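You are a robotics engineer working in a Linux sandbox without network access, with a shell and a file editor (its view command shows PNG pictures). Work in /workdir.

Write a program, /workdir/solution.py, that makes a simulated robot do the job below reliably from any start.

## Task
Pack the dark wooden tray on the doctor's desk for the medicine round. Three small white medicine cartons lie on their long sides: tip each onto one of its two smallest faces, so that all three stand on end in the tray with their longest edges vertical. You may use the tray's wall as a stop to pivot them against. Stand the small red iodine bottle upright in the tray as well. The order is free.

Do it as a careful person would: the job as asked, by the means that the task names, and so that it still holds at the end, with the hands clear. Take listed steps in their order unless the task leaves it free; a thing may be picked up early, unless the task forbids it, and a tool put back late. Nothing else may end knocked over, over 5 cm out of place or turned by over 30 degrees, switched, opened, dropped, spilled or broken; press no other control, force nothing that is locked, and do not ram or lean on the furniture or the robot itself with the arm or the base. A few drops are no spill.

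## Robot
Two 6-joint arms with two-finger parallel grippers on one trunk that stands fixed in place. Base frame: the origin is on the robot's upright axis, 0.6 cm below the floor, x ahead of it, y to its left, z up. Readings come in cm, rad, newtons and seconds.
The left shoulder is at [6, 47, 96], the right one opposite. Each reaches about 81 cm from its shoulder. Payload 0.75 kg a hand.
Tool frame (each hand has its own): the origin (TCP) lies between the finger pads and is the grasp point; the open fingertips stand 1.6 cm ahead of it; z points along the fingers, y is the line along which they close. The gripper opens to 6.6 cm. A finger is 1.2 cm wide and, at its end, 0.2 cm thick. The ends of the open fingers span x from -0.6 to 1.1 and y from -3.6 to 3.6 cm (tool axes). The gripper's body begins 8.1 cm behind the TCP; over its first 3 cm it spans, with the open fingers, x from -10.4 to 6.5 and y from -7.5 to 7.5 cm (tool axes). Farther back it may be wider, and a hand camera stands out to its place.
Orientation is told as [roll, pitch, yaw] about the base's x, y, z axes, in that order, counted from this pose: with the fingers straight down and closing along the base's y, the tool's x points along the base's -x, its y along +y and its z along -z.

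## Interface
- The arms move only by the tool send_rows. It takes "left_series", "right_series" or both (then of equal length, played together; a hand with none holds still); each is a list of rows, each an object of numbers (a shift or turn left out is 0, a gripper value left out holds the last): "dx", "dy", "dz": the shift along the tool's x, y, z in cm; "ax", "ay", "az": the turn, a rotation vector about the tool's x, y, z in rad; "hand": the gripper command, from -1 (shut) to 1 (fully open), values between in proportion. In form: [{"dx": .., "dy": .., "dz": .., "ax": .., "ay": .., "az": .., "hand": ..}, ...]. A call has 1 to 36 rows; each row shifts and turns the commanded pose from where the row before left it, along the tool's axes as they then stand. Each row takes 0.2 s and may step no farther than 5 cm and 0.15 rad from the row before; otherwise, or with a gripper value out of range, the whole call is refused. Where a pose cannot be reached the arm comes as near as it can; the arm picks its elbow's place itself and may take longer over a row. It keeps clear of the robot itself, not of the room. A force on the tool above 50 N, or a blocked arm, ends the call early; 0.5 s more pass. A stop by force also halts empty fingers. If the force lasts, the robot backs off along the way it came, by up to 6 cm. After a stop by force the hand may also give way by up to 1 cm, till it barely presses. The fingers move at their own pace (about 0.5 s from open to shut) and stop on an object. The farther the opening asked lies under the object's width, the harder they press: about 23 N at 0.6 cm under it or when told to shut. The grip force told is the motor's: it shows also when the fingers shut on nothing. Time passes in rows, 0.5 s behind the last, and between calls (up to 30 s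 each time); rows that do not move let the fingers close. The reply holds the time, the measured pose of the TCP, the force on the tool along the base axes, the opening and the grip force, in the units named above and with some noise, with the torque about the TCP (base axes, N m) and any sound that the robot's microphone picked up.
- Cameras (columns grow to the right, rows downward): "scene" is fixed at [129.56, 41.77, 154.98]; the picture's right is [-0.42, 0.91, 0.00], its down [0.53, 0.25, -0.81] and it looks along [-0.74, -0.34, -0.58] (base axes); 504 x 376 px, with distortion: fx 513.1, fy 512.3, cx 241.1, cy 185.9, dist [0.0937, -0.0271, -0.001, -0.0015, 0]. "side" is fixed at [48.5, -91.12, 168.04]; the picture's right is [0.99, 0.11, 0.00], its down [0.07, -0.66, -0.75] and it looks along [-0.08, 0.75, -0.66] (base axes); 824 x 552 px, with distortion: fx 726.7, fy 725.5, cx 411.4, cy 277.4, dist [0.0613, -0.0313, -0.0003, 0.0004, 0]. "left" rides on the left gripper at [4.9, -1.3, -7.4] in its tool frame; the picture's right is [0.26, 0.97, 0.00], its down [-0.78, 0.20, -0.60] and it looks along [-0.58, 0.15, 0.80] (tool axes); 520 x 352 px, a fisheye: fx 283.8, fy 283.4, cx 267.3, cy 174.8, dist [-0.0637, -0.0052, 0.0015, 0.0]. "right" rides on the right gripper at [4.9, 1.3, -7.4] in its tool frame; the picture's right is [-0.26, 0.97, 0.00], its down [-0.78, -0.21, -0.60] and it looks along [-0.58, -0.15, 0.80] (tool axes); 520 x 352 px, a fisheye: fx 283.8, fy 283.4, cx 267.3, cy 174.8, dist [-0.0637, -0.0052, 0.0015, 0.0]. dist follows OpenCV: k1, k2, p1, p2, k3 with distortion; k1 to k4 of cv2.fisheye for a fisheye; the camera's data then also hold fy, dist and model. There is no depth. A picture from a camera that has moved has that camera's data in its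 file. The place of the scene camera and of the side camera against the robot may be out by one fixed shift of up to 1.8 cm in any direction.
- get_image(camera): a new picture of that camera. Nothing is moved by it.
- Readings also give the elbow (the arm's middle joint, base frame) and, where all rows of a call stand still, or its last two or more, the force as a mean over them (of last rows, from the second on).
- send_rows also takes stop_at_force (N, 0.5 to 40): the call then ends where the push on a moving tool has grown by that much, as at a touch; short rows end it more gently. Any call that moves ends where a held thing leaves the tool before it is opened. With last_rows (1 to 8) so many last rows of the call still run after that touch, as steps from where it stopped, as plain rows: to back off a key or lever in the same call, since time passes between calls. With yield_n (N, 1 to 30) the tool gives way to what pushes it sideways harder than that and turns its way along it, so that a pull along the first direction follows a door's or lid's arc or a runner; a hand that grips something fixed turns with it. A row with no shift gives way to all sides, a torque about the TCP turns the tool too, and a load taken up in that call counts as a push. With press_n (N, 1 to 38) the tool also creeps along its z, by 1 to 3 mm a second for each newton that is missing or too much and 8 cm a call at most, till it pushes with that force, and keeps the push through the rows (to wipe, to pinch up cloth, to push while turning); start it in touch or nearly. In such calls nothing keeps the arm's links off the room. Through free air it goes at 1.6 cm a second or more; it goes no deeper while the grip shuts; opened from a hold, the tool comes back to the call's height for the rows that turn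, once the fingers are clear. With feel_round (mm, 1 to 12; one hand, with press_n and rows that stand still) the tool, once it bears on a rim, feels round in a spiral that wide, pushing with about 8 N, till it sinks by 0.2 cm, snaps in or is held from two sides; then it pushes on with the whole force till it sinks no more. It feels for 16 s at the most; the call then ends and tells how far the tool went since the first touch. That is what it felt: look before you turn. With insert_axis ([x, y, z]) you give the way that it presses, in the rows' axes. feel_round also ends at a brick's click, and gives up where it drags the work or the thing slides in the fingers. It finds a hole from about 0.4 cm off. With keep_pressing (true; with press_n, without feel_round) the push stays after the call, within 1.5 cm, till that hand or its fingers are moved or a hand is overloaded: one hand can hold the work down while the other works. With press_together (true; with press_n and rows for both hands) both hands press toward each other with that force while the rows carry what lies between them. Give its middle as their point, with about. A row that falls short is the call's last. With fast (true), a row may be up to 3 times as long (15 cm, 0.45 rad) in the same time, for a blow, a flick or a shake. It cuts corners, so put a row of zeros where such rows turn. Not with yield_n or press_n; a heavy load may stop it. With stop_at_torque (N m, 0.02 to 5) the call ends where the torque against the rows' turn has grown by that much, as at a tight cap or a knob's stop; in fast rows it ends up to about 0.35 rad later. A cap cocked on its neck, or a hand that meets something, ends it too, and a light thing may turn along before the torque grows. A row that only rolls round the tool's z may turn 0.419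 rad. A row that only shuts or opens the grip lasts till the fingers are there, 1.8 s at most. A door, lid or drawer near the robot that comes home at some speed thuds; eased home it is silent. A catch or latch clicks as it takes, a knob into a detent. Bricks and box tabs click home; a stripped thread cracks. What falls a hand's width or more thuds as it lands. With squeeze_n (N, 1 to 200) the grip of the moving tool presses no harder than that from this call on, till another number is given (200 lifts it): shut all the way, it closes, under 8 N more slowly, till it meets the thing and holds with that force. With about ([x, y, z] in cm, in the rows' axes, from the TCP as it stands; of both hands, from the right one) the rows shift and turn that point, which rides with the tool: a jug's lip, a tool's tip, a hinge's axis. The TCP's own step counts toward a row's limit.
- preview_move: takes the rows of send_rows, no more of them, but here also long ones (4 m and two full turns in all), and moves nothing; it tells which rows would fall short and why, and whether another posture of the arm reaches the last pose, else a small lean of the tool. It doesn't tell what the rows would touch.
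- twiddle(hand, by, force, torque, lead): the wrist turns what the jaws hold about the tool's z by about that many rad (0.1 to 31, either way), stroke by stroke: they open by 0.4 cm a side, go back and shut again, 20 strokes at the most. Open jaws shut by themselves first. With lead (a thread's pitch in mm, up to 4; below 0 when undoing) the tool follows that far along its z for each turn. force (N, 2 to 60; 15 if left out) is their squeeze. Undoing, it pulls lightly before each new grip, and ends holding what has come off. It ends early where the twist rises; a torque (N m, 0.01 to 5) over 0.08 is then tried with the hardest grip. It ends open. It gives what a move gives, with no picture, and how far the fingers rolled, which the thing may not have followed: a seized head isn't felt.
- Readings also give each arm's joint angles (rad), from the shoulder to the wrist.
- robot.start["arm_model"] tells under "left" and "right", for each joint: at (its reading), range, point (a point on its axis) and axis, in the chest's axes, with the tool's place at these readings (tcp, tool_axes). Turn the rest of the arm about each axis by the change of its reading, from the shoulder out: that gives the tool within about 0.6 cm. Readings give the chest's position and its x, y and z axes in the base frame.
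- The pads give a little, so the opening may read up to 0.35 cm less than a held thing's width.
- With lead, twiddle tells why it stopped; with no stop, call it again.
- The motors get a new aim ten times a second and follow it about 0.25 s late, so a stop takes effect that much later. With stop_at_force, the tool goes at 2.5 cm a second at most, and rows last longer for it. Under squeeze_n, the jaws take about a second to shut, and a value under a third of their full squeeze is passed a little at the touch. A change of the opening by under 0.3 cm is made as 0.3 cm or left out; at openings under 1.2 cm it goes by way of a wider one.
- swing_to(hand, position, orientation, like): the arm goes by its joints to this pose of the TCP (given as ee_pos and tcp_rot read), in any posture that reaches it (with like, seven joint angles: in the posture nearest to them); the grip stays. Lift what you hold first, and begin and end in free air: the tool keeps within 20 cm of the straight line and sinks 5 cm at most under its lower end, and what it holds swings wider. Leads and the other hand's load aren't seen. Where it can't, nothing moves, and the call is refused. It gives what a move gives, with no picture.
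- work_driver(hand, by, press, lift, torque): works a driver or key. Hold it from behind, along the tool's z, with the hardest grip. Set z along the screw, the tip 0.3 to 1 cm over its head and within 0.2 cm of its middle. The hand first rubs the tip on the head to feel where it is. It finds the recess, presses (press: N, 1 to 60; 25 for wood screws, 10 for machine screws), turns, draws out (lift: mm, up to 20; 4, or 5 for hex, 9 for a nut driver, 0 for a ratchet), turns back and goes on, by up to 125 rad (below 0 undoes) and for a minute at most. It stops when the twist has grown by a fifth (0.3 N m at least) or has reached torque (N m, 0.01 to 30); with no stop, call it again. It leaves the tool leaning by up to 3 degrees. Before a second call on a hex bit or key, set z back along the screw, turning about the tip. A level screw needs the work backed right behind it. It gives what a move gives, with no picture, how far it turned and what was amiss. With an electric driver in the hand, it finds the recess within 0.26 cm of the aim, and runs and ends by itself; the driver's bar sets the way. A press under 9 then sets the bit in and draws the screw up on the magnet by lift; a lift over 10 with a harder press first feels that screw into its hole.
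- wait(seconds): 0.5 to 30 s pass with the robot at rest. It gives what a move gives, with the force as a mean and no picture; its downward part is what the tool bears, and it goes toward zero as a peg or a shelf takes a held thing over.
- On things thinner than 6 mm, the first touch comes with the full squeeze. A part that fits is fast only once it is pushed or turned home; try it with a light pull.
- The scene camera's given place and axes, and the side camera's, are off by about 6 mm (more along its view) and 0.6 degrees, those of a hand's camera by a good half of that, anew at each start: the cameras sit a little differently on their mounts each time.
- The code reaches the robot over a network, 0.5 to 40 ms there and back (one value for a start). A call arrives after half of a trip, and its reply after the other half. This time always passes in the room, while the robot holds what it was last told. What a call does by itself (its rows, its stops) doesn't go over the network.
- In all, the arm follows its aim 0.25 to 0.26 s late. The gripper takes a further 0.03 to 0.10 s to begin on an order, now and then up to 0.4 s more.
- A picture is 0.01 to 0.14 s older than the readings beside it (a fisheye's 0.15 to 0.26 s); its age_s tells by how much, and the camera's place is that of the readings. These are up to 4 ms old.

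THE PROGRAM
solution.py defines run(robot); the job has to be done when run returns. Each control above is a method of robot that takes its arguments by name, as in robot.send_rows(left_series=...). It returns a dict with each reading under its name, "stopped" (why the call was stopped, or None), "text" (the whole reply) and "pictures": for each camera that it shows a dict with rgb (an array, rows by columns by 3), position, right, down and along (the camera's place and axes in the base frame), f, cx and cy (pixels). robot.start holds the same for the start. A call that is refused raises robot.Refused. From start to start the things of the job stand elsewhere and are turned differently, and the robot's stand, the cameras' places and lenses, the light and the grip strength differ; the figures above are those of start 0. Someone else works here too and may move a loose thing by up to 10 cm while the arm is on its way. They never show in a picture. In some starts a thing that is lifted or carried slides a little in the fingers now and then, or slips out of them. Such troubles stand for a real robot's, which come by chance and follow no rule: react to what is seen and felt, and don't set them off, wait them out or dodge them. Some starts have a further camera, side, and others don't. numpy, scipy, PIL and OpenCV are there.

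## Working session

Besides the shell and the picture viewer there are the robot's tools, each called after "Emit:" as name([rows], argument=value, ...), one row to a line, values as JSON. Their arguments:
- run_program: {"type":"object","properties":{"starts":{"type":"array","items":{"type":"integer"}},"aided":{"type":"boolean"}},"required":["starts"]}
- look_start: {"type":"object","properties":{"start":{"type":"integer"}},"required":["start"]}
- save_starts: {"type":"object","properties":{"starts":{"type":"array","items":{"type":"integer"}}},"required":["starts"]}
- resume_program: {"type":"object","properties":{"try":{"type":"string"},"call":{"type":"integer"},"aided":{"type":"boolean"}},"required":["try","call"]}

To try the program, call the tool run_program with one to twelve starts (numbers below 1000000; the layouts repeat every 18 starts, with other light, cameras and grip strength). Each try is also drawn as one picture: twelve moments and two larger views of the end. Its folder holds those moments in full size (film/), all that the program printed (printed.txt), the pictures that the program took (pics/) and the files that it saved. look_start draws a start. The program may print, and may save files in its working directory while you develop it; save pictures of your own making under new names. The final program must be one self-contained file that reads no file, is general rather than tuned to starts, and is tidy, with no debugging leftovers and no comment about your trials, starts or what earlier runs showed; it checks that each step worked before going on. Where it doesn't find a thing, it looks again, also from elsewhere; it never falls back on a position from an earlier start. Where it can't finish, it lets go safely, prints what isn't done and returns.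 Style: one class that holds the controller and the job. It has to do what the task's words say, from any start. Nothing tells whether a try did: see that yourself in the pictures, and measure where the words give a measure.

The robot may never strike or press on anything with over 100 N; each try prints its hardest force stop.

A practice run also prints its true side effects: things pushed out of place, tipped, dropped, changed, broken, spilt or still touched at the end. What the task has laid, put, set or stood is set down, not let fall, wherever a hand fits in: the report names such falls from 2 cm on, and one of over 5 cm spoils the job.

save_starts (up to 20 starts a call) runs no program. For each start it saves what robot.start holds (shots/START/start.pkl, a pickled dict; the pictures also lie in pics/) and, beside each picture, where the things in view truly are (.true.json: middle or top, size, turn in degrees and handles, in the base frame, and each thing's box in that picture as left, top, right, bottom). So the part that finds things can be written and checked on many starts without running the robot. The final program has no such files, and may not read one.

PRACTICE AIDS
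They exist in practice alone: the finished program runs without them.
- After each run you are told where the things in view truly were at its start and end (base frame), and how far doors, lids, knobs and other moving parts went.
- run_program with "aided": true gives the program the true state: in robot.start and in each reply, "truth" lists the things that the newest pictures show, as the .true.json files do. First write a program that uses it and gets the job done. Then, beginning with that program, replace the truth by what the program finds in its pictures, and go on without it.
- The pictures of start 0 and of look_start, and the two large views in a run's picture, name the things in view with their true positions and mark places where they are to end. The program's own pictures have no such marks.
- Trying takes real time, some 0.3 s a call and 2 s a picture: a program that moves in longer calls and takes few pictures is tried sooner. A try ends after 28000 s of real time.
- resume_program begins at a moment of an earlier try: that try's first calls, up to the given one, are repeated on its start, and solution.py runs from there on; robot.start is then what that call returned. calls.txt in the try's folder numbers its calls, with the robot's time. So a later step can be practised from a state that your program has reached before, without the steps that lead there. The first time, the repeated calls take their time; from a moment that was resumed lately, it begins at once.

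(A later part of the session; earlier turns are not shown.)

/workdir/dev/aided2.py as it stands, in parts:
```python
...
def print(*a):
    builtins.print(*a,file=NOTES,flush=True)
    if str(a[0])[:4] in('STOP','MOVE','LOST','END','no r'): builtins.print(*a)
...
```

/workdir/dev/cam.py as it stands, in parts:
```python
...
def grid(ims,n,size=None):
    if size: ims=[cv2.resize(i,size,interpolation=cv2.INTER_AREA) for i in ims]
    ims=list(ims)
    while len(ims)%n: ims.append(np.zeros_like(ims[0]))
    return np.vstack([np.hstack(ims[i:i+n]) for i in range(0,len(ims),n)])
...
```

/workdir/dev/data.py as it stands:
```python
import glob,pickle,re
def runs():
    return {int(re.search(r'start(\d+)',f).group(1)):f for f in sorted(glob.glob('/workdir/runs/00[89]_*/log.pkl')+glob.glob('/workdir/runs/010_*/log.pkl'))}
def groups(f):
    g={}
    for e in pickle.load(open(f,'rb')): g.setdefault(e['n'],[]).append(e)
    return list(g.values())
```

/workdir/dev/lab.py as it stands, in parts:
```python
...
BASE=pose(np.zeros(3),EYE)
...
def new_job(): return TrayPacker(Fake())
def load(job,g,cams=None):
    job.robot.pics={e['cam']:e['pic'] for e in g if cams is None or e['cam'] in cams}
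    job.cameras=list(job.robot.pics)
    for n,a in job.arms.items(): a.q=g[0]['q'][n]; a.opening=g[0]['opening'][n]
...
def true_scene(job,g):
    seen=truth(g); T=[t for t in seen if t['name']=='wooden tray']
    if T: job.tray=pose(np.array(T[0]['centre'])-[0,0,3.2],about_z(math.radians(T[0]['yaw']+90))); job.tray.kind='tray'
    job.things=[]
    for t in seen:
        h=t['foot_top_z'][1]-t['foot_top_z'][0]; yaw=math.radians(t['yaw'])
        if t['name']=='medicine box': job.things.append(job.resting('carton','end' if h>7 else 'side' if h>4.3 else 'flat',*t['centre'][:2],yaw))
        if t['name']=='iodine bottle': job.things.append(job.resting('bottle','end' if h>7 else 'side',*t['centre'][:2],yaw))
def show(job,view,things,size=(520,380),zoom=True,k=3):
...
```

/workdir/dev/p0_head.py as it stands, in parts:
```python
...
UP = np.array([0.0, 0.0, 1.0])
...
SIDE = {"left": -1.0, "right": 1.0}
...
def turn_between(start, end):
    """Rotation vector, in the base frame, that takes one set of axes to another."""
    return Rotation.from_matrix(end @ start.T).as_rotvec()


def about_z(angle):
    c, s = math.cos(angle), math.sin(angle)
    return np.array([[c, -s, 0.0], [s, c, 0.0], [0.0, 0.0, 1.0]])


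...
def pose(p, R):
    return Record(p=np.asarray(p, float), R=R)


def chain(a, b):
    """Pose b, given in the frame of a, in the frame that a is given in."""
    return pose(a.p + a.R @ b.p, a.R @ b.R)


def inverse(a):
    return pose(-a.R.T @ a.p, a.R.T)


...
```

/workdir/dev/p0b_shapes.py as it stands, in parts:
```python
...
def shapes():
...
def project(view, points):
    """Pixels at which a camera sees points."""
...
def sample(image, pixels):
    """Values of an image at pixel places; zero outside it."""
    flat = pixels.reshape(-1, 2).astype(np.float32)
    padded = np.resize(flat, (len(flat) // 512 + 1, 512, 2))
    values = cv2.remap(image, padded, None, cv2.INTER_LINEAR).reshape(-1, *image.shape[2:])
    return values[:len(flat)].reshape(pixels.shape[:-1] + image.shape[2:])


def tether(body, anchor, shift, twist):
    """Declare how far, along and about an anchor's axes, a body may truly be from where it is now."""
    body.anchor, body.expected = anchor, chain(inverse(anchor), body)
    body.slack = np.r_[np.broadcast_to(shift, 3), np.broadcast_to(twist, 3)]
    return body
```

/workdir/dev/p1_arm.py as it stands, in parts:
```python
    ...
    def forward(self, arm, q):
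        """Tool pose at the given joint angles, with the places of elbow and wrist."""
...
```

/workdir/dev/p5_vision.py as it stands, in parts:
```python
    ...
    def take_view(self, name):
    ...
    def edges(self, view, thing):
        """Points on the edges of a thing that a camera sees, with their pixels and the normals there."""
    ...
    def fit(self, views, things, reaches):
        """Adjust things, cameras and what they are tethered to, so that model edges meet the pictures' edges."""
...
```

View /workdir/v/a.png

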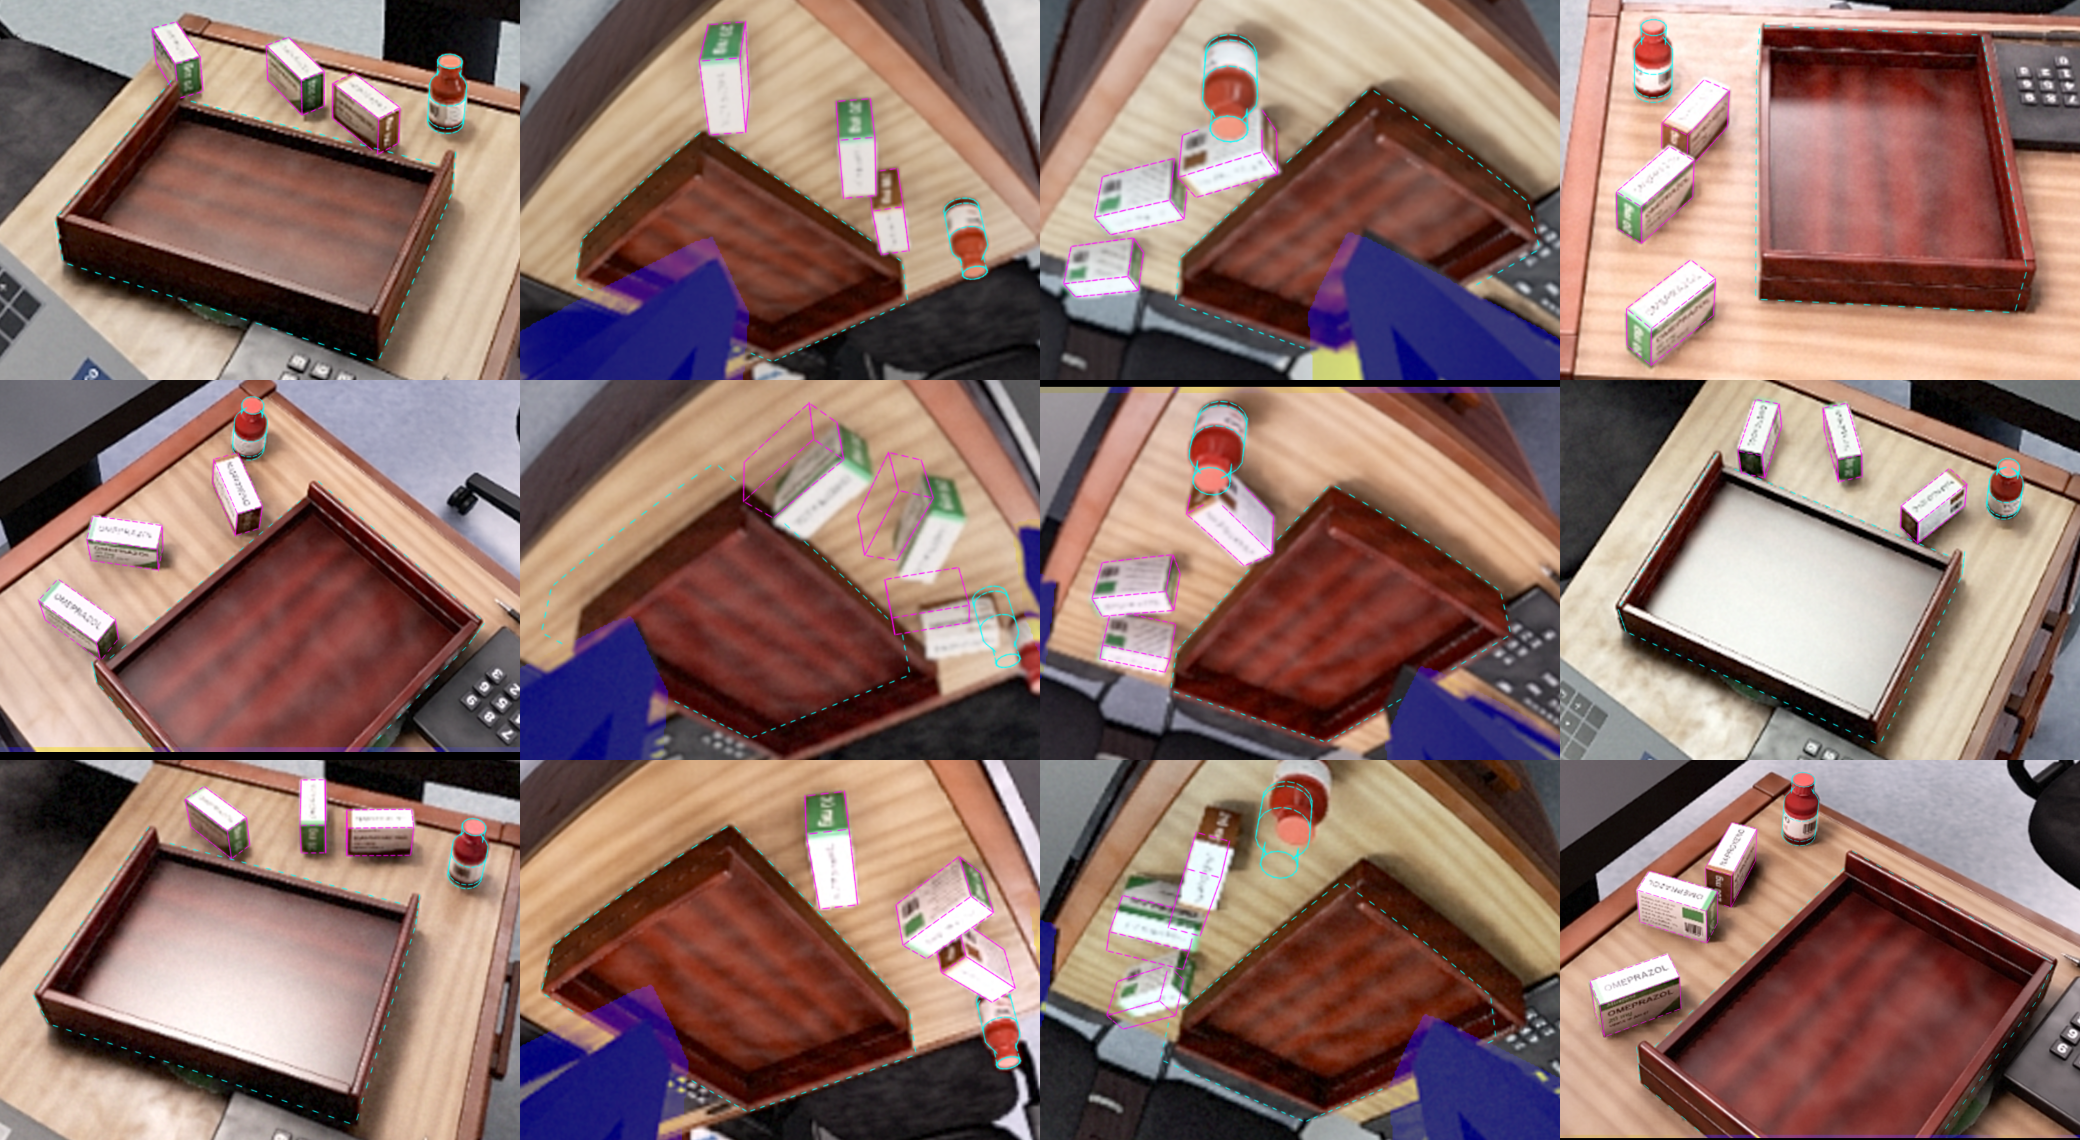

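```bash
cd /workdir/dev && cat > t10.py <<'E'
from lab import *
def outline_contrast(job,view,image,kind,centres,axes,margin):
    shape=job.shapes[kind]
    offsets,faces=shape.points@axes.T,shape.faces@axes.T
    facing=(view.p-centres)@faces.transpose(0,2,1)>(faces*offsets).sum(2)[:,None]
    which,edge=np.nonzero(facing[0]!=facing[1])
    points=centres[which]+offsets[edge]; bulge=margin*faces.sum(0)[edge]
    i,o=(sample(image,project(view,points+w*bulge)) for w in (-1,1))
    ok=(i[:,1]>0.99)&(o[:,1]>0.99)
    return np.bincount(which,ok*np.clip(i[:,0]-o[:,0],-0.4,0.4),len(centres))/0.4,np.bincount(which,ok,len(centres))
def find_tray(job,view):
    image=np.dstack([view.colour[...,1],view.free])
    best=(0,55,0,0)
    for reach,step,turn_,tstep,margin in((18,1.5,0.4,0.1,0.9),(2,0.5,0.1,0.025,0.6)):
        g=np.arange(-reach,reach+.01,step); C=np.array([(best[1]+x,best[2]+y,74.3) for x in g for y in g]); res=[]
        for h in best[3]+np.arange(-turn_,turn_+1e-3,tstep):
            s,n=outline_contrast(job,view,image,'tray',C,about_z(h),margin); s=s/(n+15); k=s.argmax(); res.append((s[k],*C[k,:2],h,n[k]))
        best=max(res)
    return best
if __name__=='__main__':
  R=runs()
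  for s in R:
    G=[g for g in groups(R[s]) if g[0]['tag']=='survey']
    for g in (G[0],G[-1]):
        job=new_job(); load(job,g); true_scene(job,g); t0=time.time(); out=[]
        for c in job.cameras:
            b=find_tray(job,job.take_view(c)); out.append(f"{c[:2]} {b[0]:.2f}/{b[4]:.0f} ({b[1]-job.tray.p[0]:4.1f},{b[2]-job.tray.p[1]:4.1f},{np.degrees(b[3]-math.atan2(*job.tray.R[1::-1,0])):3.0f})")
        print(s,f'{time.time()-t0:.1f}',*out)
E
python t10.py
```

```text
0 0.3 sc 0.62/80 (-1.0, 0.7,  3) ri 0.73/64 (-0.5,-2.8, -2) le 0.79/63 ( 1.0, 3.7,  4) si 0.75/80 (-0.5, 1.7,  1)
0 0.3 sc 0.62/80 (-0.5, 0.7, -0) ri 0.65/64 (-1.0,-3.3, -2) le 0.80/62 ( 2.0, 2.2,  4) si 0.75/80 (-0.5, 1.7,  1)
2 0.3 sc 0.53/52 ( 1.0,-9.9,  3) ri 0.76/63 ( 2.0,-1.9, -2) le 0.58/65 (-1.5, 1.6,  1) si 0.63/80 ( 0.0, 1.1, -0)
2 0.3 sc 0.57/71 ( 0.4,-1.4, -0) ri 0.78/62 ( 1.4,-1.9, -7) le 0.68/66 (-1.1, 2.1, -3) si 0.63/80 (-0.1, 1.1, -0)
3 0.3 sc 0.57/79 (-0.4, 1.0, -1) ri 0.44/67 ( 3.6, 7.0, -5) le 0.59/71 (-0.9, 2.5, -1) si 0.83/80 (-0.4,-1.0, -1)
3 0.3 sc 0.56/79 (-0.4, 1.0, -1) ri 0.45/66 ( 3.6, 7.0, -8) le 0.60/70 (-0.9, 2.5, -1) si 0.74/80 (-0.4,-0.5, -1)
4 0.3 sc 0.77/59 (-1.5,-0.1,  1) ri 0.69/68 (-0.5, 9.9, -1) le 0.58/71 (-2.0, 2.4,  1) si 0.56/80 (-1.0, 0.4, -1)
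4 0.3 sc 0.77/59 (-1.5,-0.1,  1) ri 0.59/68 (-1.0,10.9, -2) le 0.59/71 (-2.0, 2.4,  1) si 0.54/80 (-1.0, 0.4,  1)
5 0.3 sc 0.82/80 (-1.0,-1.7, -1) ri 0.79/69 (-1.0,-0.7,  2) le 0.63/70 (-2.0, 1.8, -2) si 0.81/66 ( 0.5,-0.7, -1)
5 0.3 sc 0.74/80 (-1.0,-1.7, -1) ri 0.73/68 (-1.5,-1.2,  1) le 0.76/71 (-1.5, 0.8, -2) si 0.81/66 ( 0.0,-0.7, -1)
6 0.3 sc 0.65/80 (-0.5,-0.7, -1) ri 0.72/60 ( 3.5, 2.3, -1) le 0.54/66 (-2.5, 3.8,  5) si 0.79/59 (-0.5,-0.7,  1)
6 0.3 sc 0.67/80 (-0.5,-0.7, -1) ri 0.79/59 ( 2.5, 1.8, -1) le 0.60/67 (-3.0, 3.3,  1) si 0.80/59 (-0.5,-0.7,  1)
7 0.3 sc 0.80/61 ( 1.8,-0.1, -1) ri 0.81/69 (-2.7, 0.4,  2) le 0.77/67 (-0.7, 1.4,  3) si 0.53/80 (-0.7,-0.1,  0)
7 0.3 sc 0.72/62 ( 1.3, 0.4, -1) ri 0.81/69 (-3.2, 0.4,  0) le 0.77/68 (-0.7, 1.4,  3) si 0.53/80 (-0.7,-0.1,  2)
8 0.3 sc 0.67/80 (-3.2,-0.1,  0) ri 0.67/61 ( 1.8, 1.4, -4) le 0.62/57 ( 4.8,-6.6,  0) si 0.78/80 ( 0.3, 0.9,  0)
8 0.3 sc 0.62/80 (-3.2,-0.1,  0) ri 0.65/61 ( 1.8, 3.4, -5) le 0.46/57 ( 4.8,-7.1,  0) si 0.81/80 ( 0.3, 0.4,  0)
10 0.3 sc 0.57/80 ( 0.6,-0.1,  2) ri 0.55/65 (-1.9,-6.6,  4) le 0.81/65 ( 1.1, 0.4,  1) si 0.73/61 (-0.4,-1.6,  1)
10 0.3 sc 0.41/80 (-16.9,-6.1,  1) ri 0.54/66 (-2.9,-8.1,  5) le 0.81/66 ( 1.1,-0.1,  1) si 0.63/61 (-0.4,-1.6,  1)
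11 0.3 sc 0.84/80 (-2.2,-0.6, -0) ri 0.72/68 (-1.2, 0.4, -6) le 0.80/69 ( 0.3,-0.1,  3) si 0.77/80 (-1.2, 0.4,  1)
11 0.3 sc 0.84/80 (-2.2,-0.6, -0) ri 0.72/66 (-1.2, 0.4, -7) le 0.78/68 ( 0.8,-0.6,  1) si 0.77/80 (-1.2, 0.4,  1)
12 0.3 sc 0.59/80 (-0.8, 0.0,  2) ri 0.82/69 ( 1.2, 1.5, -2) le 0.81/69 ( 1.7, 2.5, -2) si 0.72/60 (-0.8, 1.0, -2)
12 0.3 sc 0.56/80 (-1.3, 0.0,  1) ri 0.81/68 ( 0.7, 1.5, -3) le 0.81/68 ( 1.7, 3.0, -0) si 0.72/60 (-0.8, 1.0, -0)
13 0.3 sc 0.63/58 ( 2.3,-0.7,  1) ri 0.62/57 ( 0.8,11.3, -0) le 0.63/65 (-0.2, 2.8, -2) si 0.75/80 (-0.2,-1.2, -0)
13 0.3 sc 0.62/80 (-2.7,-1.2,  1) ri 0.55/63 (-0.2, 4.8,  3) le 0.78/67 ( 0.3, 0.8, -2) si 0.78/80 (-0.2,-1.2, -0)
14 0.3 sc 0.57/80 (-1.3, 1.6,  0) ri 0.60/67 (-0.3,-1.9, -3) le 0.66/69 (-1.8, 1.6,  0) si 0.59/52 (-1.3,-7.4,  0)
14 0.3 sc 0.56/80 (-1.3, 1.6,  0) ri 0.56/66 (-0.3,-1.9, -3) le 0.66/70 (-2.3, 1.1,  0) si 0.58/54 (-1.3,-6.9, -1)
15 0.3 sc 0.73/80 ( 1.0,-0.3,  0) ri 0.74/65 ( 0.0, 0.7,  0) le 0.47/69 (-4.5, 3.7,  9) si 0.49/80 (-0.5, 0.2,  2)
15 0.3 sc 0.74/80 ( 1.0, 0.2,  0) ri 0.75/63 ( 0.5, 0.7,  2) le 0.55/66 (-1.0, 3.7,  6) si 0.52/80 (-0.5, 0.2,  2)
16 0.3 sc 0.62/80 ( 1.2,-1.2, -0) ri 0.81/68 ( 0.2, 2.3,  1) le 0.52/69 (-1.8, 3.3,  1) si 0.82/69 (-0.8,-0.7, -0)
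16 0.3 sc 0.61/80 ( 1.2,-1.2, -0) ri 0.80/68 (-0.3, 1.8,  1) le 0.55/67 (-1.8, 2.8,  3) si 0.82/68 (-0.8,-0.7, -0)
17 0.3 sc 0.84/80 (-0.4,-2.2,  0) ri 0.81/64 ( 0.1, 0.3,  3) le 0.81/67 (-1.9,-0.7, -1) si 0.74/58 (-1.4, 0.3,  0)
17 0.3 sc 0.84/80 (-0.5,-2.2,  0) ri 0.81/65 (-0.5,-0.2,  2) le 0.80/69 (-2.0,-0.7, -1) si 0.73/58 (-1.5, 0.3,  0)
19 0.3 sc 0.50/66 ( 2.7,-0.8, -0) ri 0.74/63 ( 3.2, 1.7, -3) le 0.70/66 ( 1.2,-2.3, -2) si 0.59/80 ( 0.7, 0.7, -0)
19 0.3 sc 0.49/66 ( 2.7,-1.3, -0) ri 0.76/62 ( 2.7, 1.7, -5) le 0.78/66 ( 1.7,-1.8, -2) si 0.62/80 ( 0.7, 0.2, -0)
```

```bash
cd /workdir/dev && cat > t10.py <<'E'
from lab import *
from scipy.ndimage import gaussian_filter
def outline(job,view,kind,centres,axes,margin):
    shape=job.shapes[kind]
    offsets,faces=shape.points@axes.T,shape.faces@axes.T
    facing=(view.p-centres)@faces.transpose(0,2,1)>(faces*offsets).sum(2)[:,None]
    which,edge=np.nonzero(facing[0]!=facing[1])
    points=centres[which]+offsets[edge]; bulge=margin*faces.sum(0)[edge]
    return which,np.array([points-bulge,points+bulge])
def contrast(view,kind,pairs):
    i,o=sample(view.paint,project(view,pairs))
    ok=(i[...,1]>0.99)&(o[...,1]>0.99)
    return ok*np.clip((i[...,0]-o[...,0])/0.6,-1,1),ok
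def find_tray(job,views):
    g=np.arange(-21,21.1,1.5); C=np.array([(55+x,y,74.3) for x in g for y in g]); H=np.arange(-6,7)*0.08; total=0
    for view in views:
        maps=[]
        for h in H:
            which,pairs=outline(job,view,'tray',C,about_z(h),0.8); s,ok=contrast(view,'tray',pairs)
            maps.append(np.bincount(which,s,len(C))/(np.bincount(which,ok,len(C))+20))
        k=3.0 if view.name in SIDE else 1.0
        total=total+np.log(gaussian_filter(np.exp(20*np.reshape(maps,(len(H),len(g),-1))),(0.4*k,k,k)))
    h,c=np.unravel_index(total.argmax(),(len(H),len(C)))
    job.tray=pose(C[c],about_z(H[h])); job.tray.kind='tray'
def align(job,view,reach):
    _,pairs=outline(job,view,'tray',job.tray.p[None],job.tray.R,0.7)
    g=np.linspace(-reach,reach,25); V=np.array([(a,b,c) for a in g for b in g for c in (g[4:-4:4] if view.name in SIDE else [0])])
    turns=Rotation.from_rotvec(V@view.R.T).as_matrix()
    s,ok=contrast(view,'tray',view.p+(pairs-view.p)[:,None]@turns)
    s=s.sum(1)/(ok.sum(1)+15)-0.1*(V**2).sum(1)/reach**2; k=s.argmax(); view.R=turns[k]@view.R
    return s[k]
def setup(job):
    views=[job.take_view(c) for c in job.cameras]
    for v in views:
        v.paint=np.dstack([v.colour[...,1]-0.5*v.colour[...,0],v.free])
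        if v.name in SIDE:
            tool=tether(job.forward(job.arms[v.name],job.arms[v.name].q),BASE,0.8,0.05); tether(v,tool,0.25,0.006)
        else: tether(v,BASE,1.0,0.01)
    return views
FREE=1e3
def register(job):
    views=setup(job); job.things=[]; find_tray(job,views); tether(job.tray,BASE,[FREE,FREE,2],[1e-4,1e-4,FREE])
    sc=[align(job,v,0.18 if v.name in SIDE else 0.05) for v in views]
    job.fit(views,[job.tray],[1,1,0.7,0.5,0.4,0.3,0.2,0.2])
    return views,sc
if __name__=='__main__':
  R=runs(); ims=[]
  for s in R:
    G=[g for g in groups(R[s]) if g[0]['tag']=='survey']
    for g in (G[0],G[-1]):
        job=new_job(); load(job,g); true_scene(job,g); T=job.tray; things=job.things; t0=time.time(); out=[]
        views,sc=register(job)
        print(s,f'{time.time()-t0:.1f}',np.array(sc),job.tray.p-T.p,np.degrees(turn_between(T.R,job.tray.R))[2].round(1),*[f"{v.name[:2]} {(b:=v.anchor).p-b.expected.p} {np.degrees(turn_between(b.expected.R,b.R)).round(0)}" for v in views if v.name in SIDE])
        if str(s) in sys.argv[1:] and g is G[0]:
            job.things=[Record(**{**vars(t),**vars(chain(job.tray,chain(inverse(T),t)))}) for t in things]
            ims+=[show(job,v,[job.tray]+job.things) for v in views]
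  cv2.imwrite('../v/a.png',grid(ims,4))
E
python t10.py 4 8 13
```

```text
0 0.7 [0.76 0.8  0.8  0.75] [ 0.98  0.73 -2.08] 0.4 ri [ 0.26  0.78 -0.19] [ 1. -0.  1.] le [-0.98  0.51  0.06] [-0. -1. -3.]
0 0.7 [0.75 0.79 0.75 0.75] [ 1.31  1.71 -1.98] 0.3 ri [-0.18  0.33 -0.07] [ 2. -1.  1.] le [-0.68  0.18 -0.13] [ 2. -1. -2.]
2 0.6 [0.61 0.8  0.75 0.63] [ 1.07  0.69 -1.9 ] -0.8 ri [-0.63 -0.29 -0.28] [-0.  0.  2.] le [-0.27 -0.02 -0.17] [-0. -0.  1.]
2 0.6 [0.62 0.76 0.78 0.64] [ 0.47  0.24 -1.73] -0.9 ri [-0.21  0.29 -0.09] [-1.  0.  3.] le [-0.33 -0.24 -0.31] [-1.  0.  1.]
3 0.6 [0.71 0.77 0.81 0.79] [ 1.29  0.23 -1.36] -1.6 ri [-0.21 -1.03 -0.45] [-9. -2.  2.] le [-0.45  0.47  0.03] [-4. -1.  1.]
3 0.6 [0.7  0.64 0.73 0.67] [ 0.25  0.18 -0.94] -0.7 ri [ 0.47 -1.01 -0.31] [-8. -1.  3.] le [-1.01  0.39  0.23] [-4.  0.  1.]
4 0.6 [0.7  0.8  0.72 0.67] [ 0.97  0.33 -1.67] 0.6 ri [-0.05 -0.63 -0.29] [-4. -1. -2.] le [-0.78  0.91  0.41] [-1. -2.  0.]
4 0.6 [0.73 0.69 0.75 0.65] [-0.24  0.15 -1.24] 0.3 ri [ 0.09 -0.93 -0.33] [-4.  0. -2.] le [-0.65  1.22  0.09] [-2. -1. -0.]
5 0.6 [0.73 0.8  0.77 0.81] [ 0.97 -0.93 -0.47] -0.1 ri [-0.42 -1.23  0.26] [ 1. -1. -2.] le [-0.6  -0.14  0.04] [-2. -2.  2.]
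5 0.6 [0.66 0.79 0.75 0.81] [ 0.62 -1.04 -0.42] -1.6 ri [-0.26 -0.33  0.25] [ 1. -1. -2.] le [-0.16 -0.25 -0.08] [-1. -1.  1.]
6 0.6 [0.55 0.79 0.72 0.77] [ 0.08 -0.53 -1.71] 0.0 ri [-0.35 -0.29 -0.37] [-3.  2.  0.] le [-0.42  0.13 -0.13] [-0. -4. -2.]
6 0.6 [0.6  0.79 0.72 0.71] [ 0.7  -0.45 -1.19] -1.1 ri [-0.37 -0.71 -0.25] [-1.  1. -0.] le [-0.27  0.28  0.24] [ 1. -5. -2.]
7 0.6 [0.74 0.81 0.81 0.64] [ 1.49  0.04 -2.79] -0.4 ri [-0.01 -0.25 -0.42] [-1. -3. -2.] le [-0.46  0.39  0.15] [ 1. -2. -1.]
7 0.6 [0.68 0.8  0.81 0.61] [ 1.55 -0.06 -2.5 ] -0.2 ri [ 0.21 -0.18 -0.4 ] [-2. -3. -1.] le [-0.51  0.33  0.24] [ 1. -3. -1.]
8 0.6 [0.75 0.79 0.72 0.71] [ 0.82 -0.97 -1.22] -0.7 ri [-0.64 -0.92  0.06] [-4. -1.  1.] le [-0.88  0.47 -0.52] [ 2.  2. -0.]
8 0.6 [0.73 0.75 0.67 0.7 ] [ 0.13 -1.35 -1.29] -0.0 ri [-0.39 -0.37 -0.23] [-6. -1.  2.] le [-0.92  0.19 -0.6 ] [ 1.  3. -0.]
10 0.6 [0.67 0.8  0.81 0.71] [ 0.87 -0.87 -1.03] -1.4 ri [-0.33  0.29  0.35] [ 2. -1. -1.] le [-0.15  0.3   0.04] [ 1. -1. -2.]
10 0.6 [0.63 0.74 0.81 0.6 ] [ 1.23 -0.47 -1.25] -0.2 ri [-0.37  0.22  0.4 ] [ 2. -3. -1.] le [-0.11  0.05 -0.07] [ 1. -0. -1.]
11 0.6 [0.84 0.78 0.8  0.82] [ 0.03 -0.6  -1.07] 0.0 ri [ 0.14 -0.04 -0.05] [-5. -3.  3.] le [-0.76  0.98  0.02] [ 1. -1. -2.]
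11 0.6 [0.84 0.79 0.76 0.82] [ 0.14 -0.14 -1.09] -0.0 ri [-0.   -0.89 -0.06] [-3. -3.  3.] le [-0.72  1.31  0.  ] [ 1. -1. -1.]
12 0.6 [0.71 0.82 0.82 0.73] [ 0.99  0.14 -1.45] -0.1 ri [-0.15 -0.2  -0.36] [-2. -1.  1.] le [-0.48  0.29  0.03] [-3.  1. -0.]
12 0.6 [0.62 0.81 0.8  0.69] [ 1.18 -0.01 -0.58] -0.4 ri [-0.09 -0.27 -0.  ] [-2. -2.  1.] le [-0.45  0.14  0.07] [-2.  0. -1.]
13 0.6 [0.66 0.76 0.72 0.79] [ 1.08 -0.73 -0.45] -0.3 ri [-0.18 -0.68 -0.2 ] [-2.  0. -4.] le [-0.46  0.42  0.21] [-3.  1.  1.]
13 0.6 [0.68 0.69 0.79 0.81] [ 0.11 -1.15 -0.2 ] -0.4 ri [ 0.09 -0.41 -0.11] [-3.  1. -4.] le [-0.54  0.43  0.2 ] [-3.  1.  0.]
14 0.6 [0.74 0.72 0.81 0.63] [ 0.37 -0.03 -1.73] -0.3 ri [-0.23  0.16  0.16] [1. 1. 0.] le [-0.72  0.97  0.05] [ 1. -3. -0.]
14 0.6 [0.7  0.64 0.68 0.64] [ 0.02  0.44 -1.58] -0.3 ri [-0.35  0.31  0.2 ] [2. 1. 0.] le [-0.31  0.37 -0.09] [ 1. -3. -0.]
15 0.6 [0.75 0.8  0.75 0.68] [ 0.75 -0.44 -2.21] 0.3 ri [-0.56 -0.54 -0.31] [-0.  1. -1.] le [-0.43 -0.03 -0.08] [-0. -2. -2.]
15 0.6 [0.75 0.73 0.72 0.72] [ 0.59 -0.29 -2.23] 0.3 ri [-0.65 -0.52 -0.2 ] [-0.  1. -1.] le [-0.2  -0.13 -0.1 ] [-0. -2. -2.]
16 0.6 [0.71 0.82 0.79 0.81] [ 1.48 -0.57 -0.87] -1.0 ri [-0.38 -0.93 -0.08] [-1.  0. -2.] le [-0.36  0.32  0.71] [-2. -3. -1.]
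16 0.6 [0.71 0.81 0.78 0.82] [ 1.44 -0.45 -0.9 ] -1.0 ri [-0.38 -1.06  0.02] [-0. -0. -2.] le [-0.31  0.34  0.66] [-2. -3. -1.]
17 0.6 [0.84 0.79 0.81 0.74] [ 0.34 -0.84 -0.74] -0.6 ri [-0.24 -0.31  0.15] [ 0.  1. -2.] le [-0.54  0.53  0.04] [-1. -1.  1.]
17 0.6 [0.84 0.77 0.78 0.73] [ 0.15 -0.75 -0.91] -0.4 ri [-0.25 -0.29  0.15] [-0.  1. -1.] le [-0.75  0.57  0.17] [-0. -1.  1.]
19 0.7 [0.61 0.78 0.72 0.72] [ 1.42  0.16 -1.34] -0.3 ri [-0.28 -0.98 -0.22] [-2. -0.  2.] le [-0.79  0.9   0.11] [-0.  1.  2.]
19 0.6 [0.61 0.75 0.79 0.68] [ 0.9   0.03 -1.06] -0.6 ri [ 0.04 -0.31 -0.15] [-3. -0.  2.] le [-0.72  0.48 -0.09] [0. 1. 2.]
```

View /workdir/v/a.png

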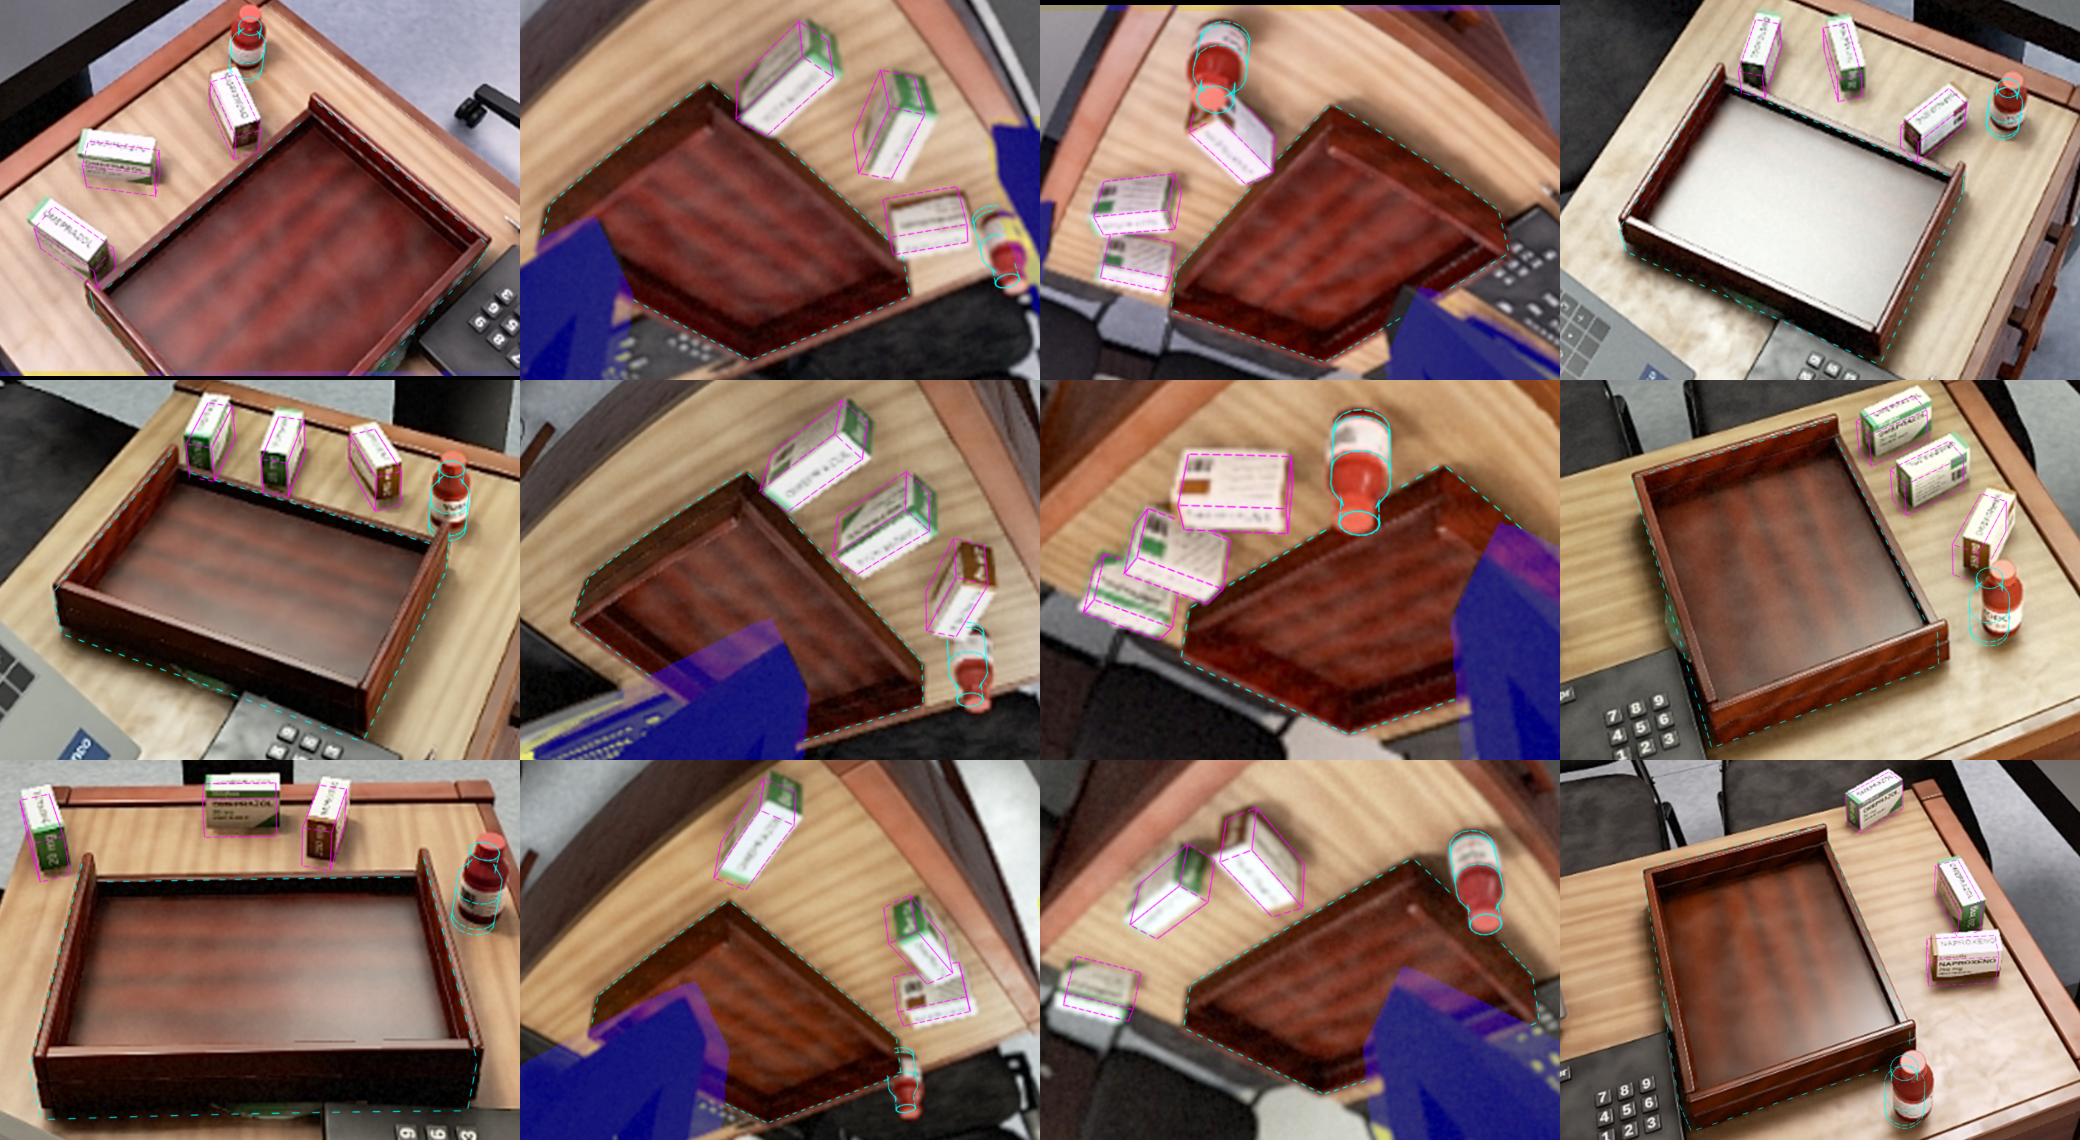

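```bash
cd /workdir/dev && cat > t11.py <<'E'
from t10 import *
R=runs(); P={}; ims=[]
for s in R:
    G=[g for g in groups(R[s]) if g[0]['tag']=='survey']
    job=new_job(); load(job,G[0]); true_scene(job,G[0]); T=job.tray; things=job.things
    views,sc=register(job)
    move=chain(T,inverse(job.tray)); job.tray=T; job.things=things
    for v in views:
        vars(v).update(vars(chain(move,v)))
        if v.name in SIDE: vars(v.anchor).update(vars(chain(move,v.anchor)))
    tether(T,BASE,1e-3,1e-4)
    for t in things: tether(t,BASE,1e-3,1e-4)
    job.fit(views,things,[1,1,0.7,0.7,0.5,0.5,0.3,0.3,0.2,0.2,0.1,0.1])
    if str(s) in sys.argv[1:]: ims+=[show(job,v,[job.tray]+job.things) for v in views]
    for v in views:
        e=job.edges(v,T); L=(e.points-T.p)@T.R
        out=np.sign(((e.pixels-project(v,T.p+3*UP))*e.normals).sum(1))
        off=np.linspace(-1.5,1.5,13)
        prof=sample(v.colour,e.pixels[:,None]+(out*e.scale)[:,None,None]*e.normals[:,None]*off[:,None])
        for l,p in zip(L,prof):
            ex='F' if l[0]<-11.49 else 'B' if l[0]>11.49 else ''; ey='S' if abs(l[1])>15.99 else ''
            k=('hand' if v.name in SIDE else 'fix',ex+ey,'' if ex and ey else 'bot' if l[2]<1 else 'top')
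            P.setdefault(k,[]).append(p)
print(off)
for k in sorted(P):
    m=np.mean(P[k],0); print(k,len(P[k])); print('   L',m[:,0]-m[:,0].min()); print('   a',m[:,1])
cv2.imwrite('../v/a.png',grid(ims,4))
E
python t11.py 3 8 13
```

```text
[-1.5  -1.25 -1.   -0.75 -0.5  -0.25  0.    0.25  0.5   0.75  1.    1.25  1.5 ]
('fix', 'B', 'bot') 407
   L [0.18 0.18 0.16 0.1  0.03 0.01 0.   0.01 0.04 0.11 0.21 0.31 0.43]
   a [0.54 0.51 0.49 0.44 0.38 0.31 0.25 0.18 0.14 0.15 0.17 0.19 0.2 ]
('fix', 'B', 'top') 240
   L [0.   0.03 0.23 0.62 0.6  0.57 0.6  0.61 0.61 0.62 0.65 0.69 0.77]
   a [1.04 1.1  1.02 0.81 0.84 0.8  0.63 0.42 0.29 0.26 0.26 0.26 0.26]
('fix', 'BS', '') 142
   L [0.04 0.08 0.09 0.04 0.   0.11 0.44 0.76 0.84 0.85 0.87 0.91 0.93]
   a [0.71 0.7  0.69 0.7  0.69 0.63 0.48 0.34 0.29 0.27 0.25 0.24 0.23]
('fix', 'F', 'bot') 117
   L [0.01 0.   0.06 0.11 0.12 0.22 0.55 0.73 0.78 0.82 0.84 0.86 0.87]
   a [0.78 0.8  0.78 0.75 0.72 0.65 0.46 0.39 0.37 0.36 0.35 0.34 0.33]
('fix', 'F', 'top') 537
   L [0.   0.09 0.66 1.02 1.1  1.3  1.52 1.55 1.56 1.55 1.53 1.51 1.5 ]
   a [0.26 0.39 0.47 0.5  0.52 0.42 0.31 0.27 0.25 0.25 0.25 0.25 0.25]
('fix', 'FS', '') 113
   L [0.13 0.11 0.08 0.04 0.   0.28 0.81 0.94 0.95 0.95 0.96 0.97 0.98]
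   a [0.67 0.71 0.74 0.75 0.74 0.55 0.31 0.26 0.25 0.25 0.24 0.24 0.23]
('fix', 'S', 'bot') 375
   L [0.19 0.14 0.08 0.02 0.   0.05 0.26 0.46 0.55 0.6  0.63 0.68 0.74]
   a [0.83 0.85 0.86 0.85 0.82 0.74 0.56 0.42 0.39 0.39 0.38 0.37 0.35]
('fix', 'S', 'top') 563
   L [0.   0.   0.2  0.66 0.95 1.07 1.26 1.36 1.35 1.32 1.3  1.26 1.21]
   a [1.02 1.09 1.01 0.74 0.59 0.49 0.36 0.28 0.26 0.25 0.24 0.23 0.22]
('hand', 'B', 'top') 311
   L [0.   0.16 0.42 0.7  0.92 1.05 1.12 1.14 1.13 1.11 1.09 1.05 1.02]
   a [1.11 1.04 0.89 0.73 0.59 0.46 0.35 0.27 0.24 0.22 0.22 0.21 0.21]
('hand', 'BS', '') 125
   L [0.08 0.05 0.02 0.   0.02 0.16 0.39 0.58 0.66 0.68 0.68 0.68 0.68]
   a [0.88 0.9  0.91 0.9  0.84 0.69 0.48 0.32 0.24 0.21 0.2  0.19 0.19]
('hand', 'F', 'bot') 628
   L [0.22 0.09 0.02 0.   0.03 0.26 0.69 0.98 1.08 1.11 1.14 1.17 1.19]
   a [0.86 0.89 0.9  0.88 0.84 0.68 0.48 0.37 0.35 0.34 0.32 0.31 0.29]
('hand', 'FS', '') 132
   L [0.   0.03 0.06 0.16 0.39 0.73 1.02 1.15 1.18 1.18 1.17 1.16 1.16]
   a [0.96 0.93 0.89 0.81 0.65 0.48 0.36 0.31 0.3  0.29 0.29 0.28 0.27]
('hand', 'S', 'bot') 484
   L [0.09 0.05 0.02 0.   0.01 0.14 0.42 0.69 0.8  0.86 0.93 0.99 1.05]
   a [0.9  0.92 0.92 0.92 0.88 0.78 0.61 0.47 0.42 0.41 0.4  0.39 0.38]
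('hand', 'S', 'top') 503
   L [0.   0.13 0.39 0.66 0.81 0.78 0.64 0.48 0.4  0.39 0.41 0.44 0.47]
   a [1.15 1.13 1.   0.82 0.66 0.54 0.41 0.28 0.17 0.09 0.06 0.05 0.04]
```

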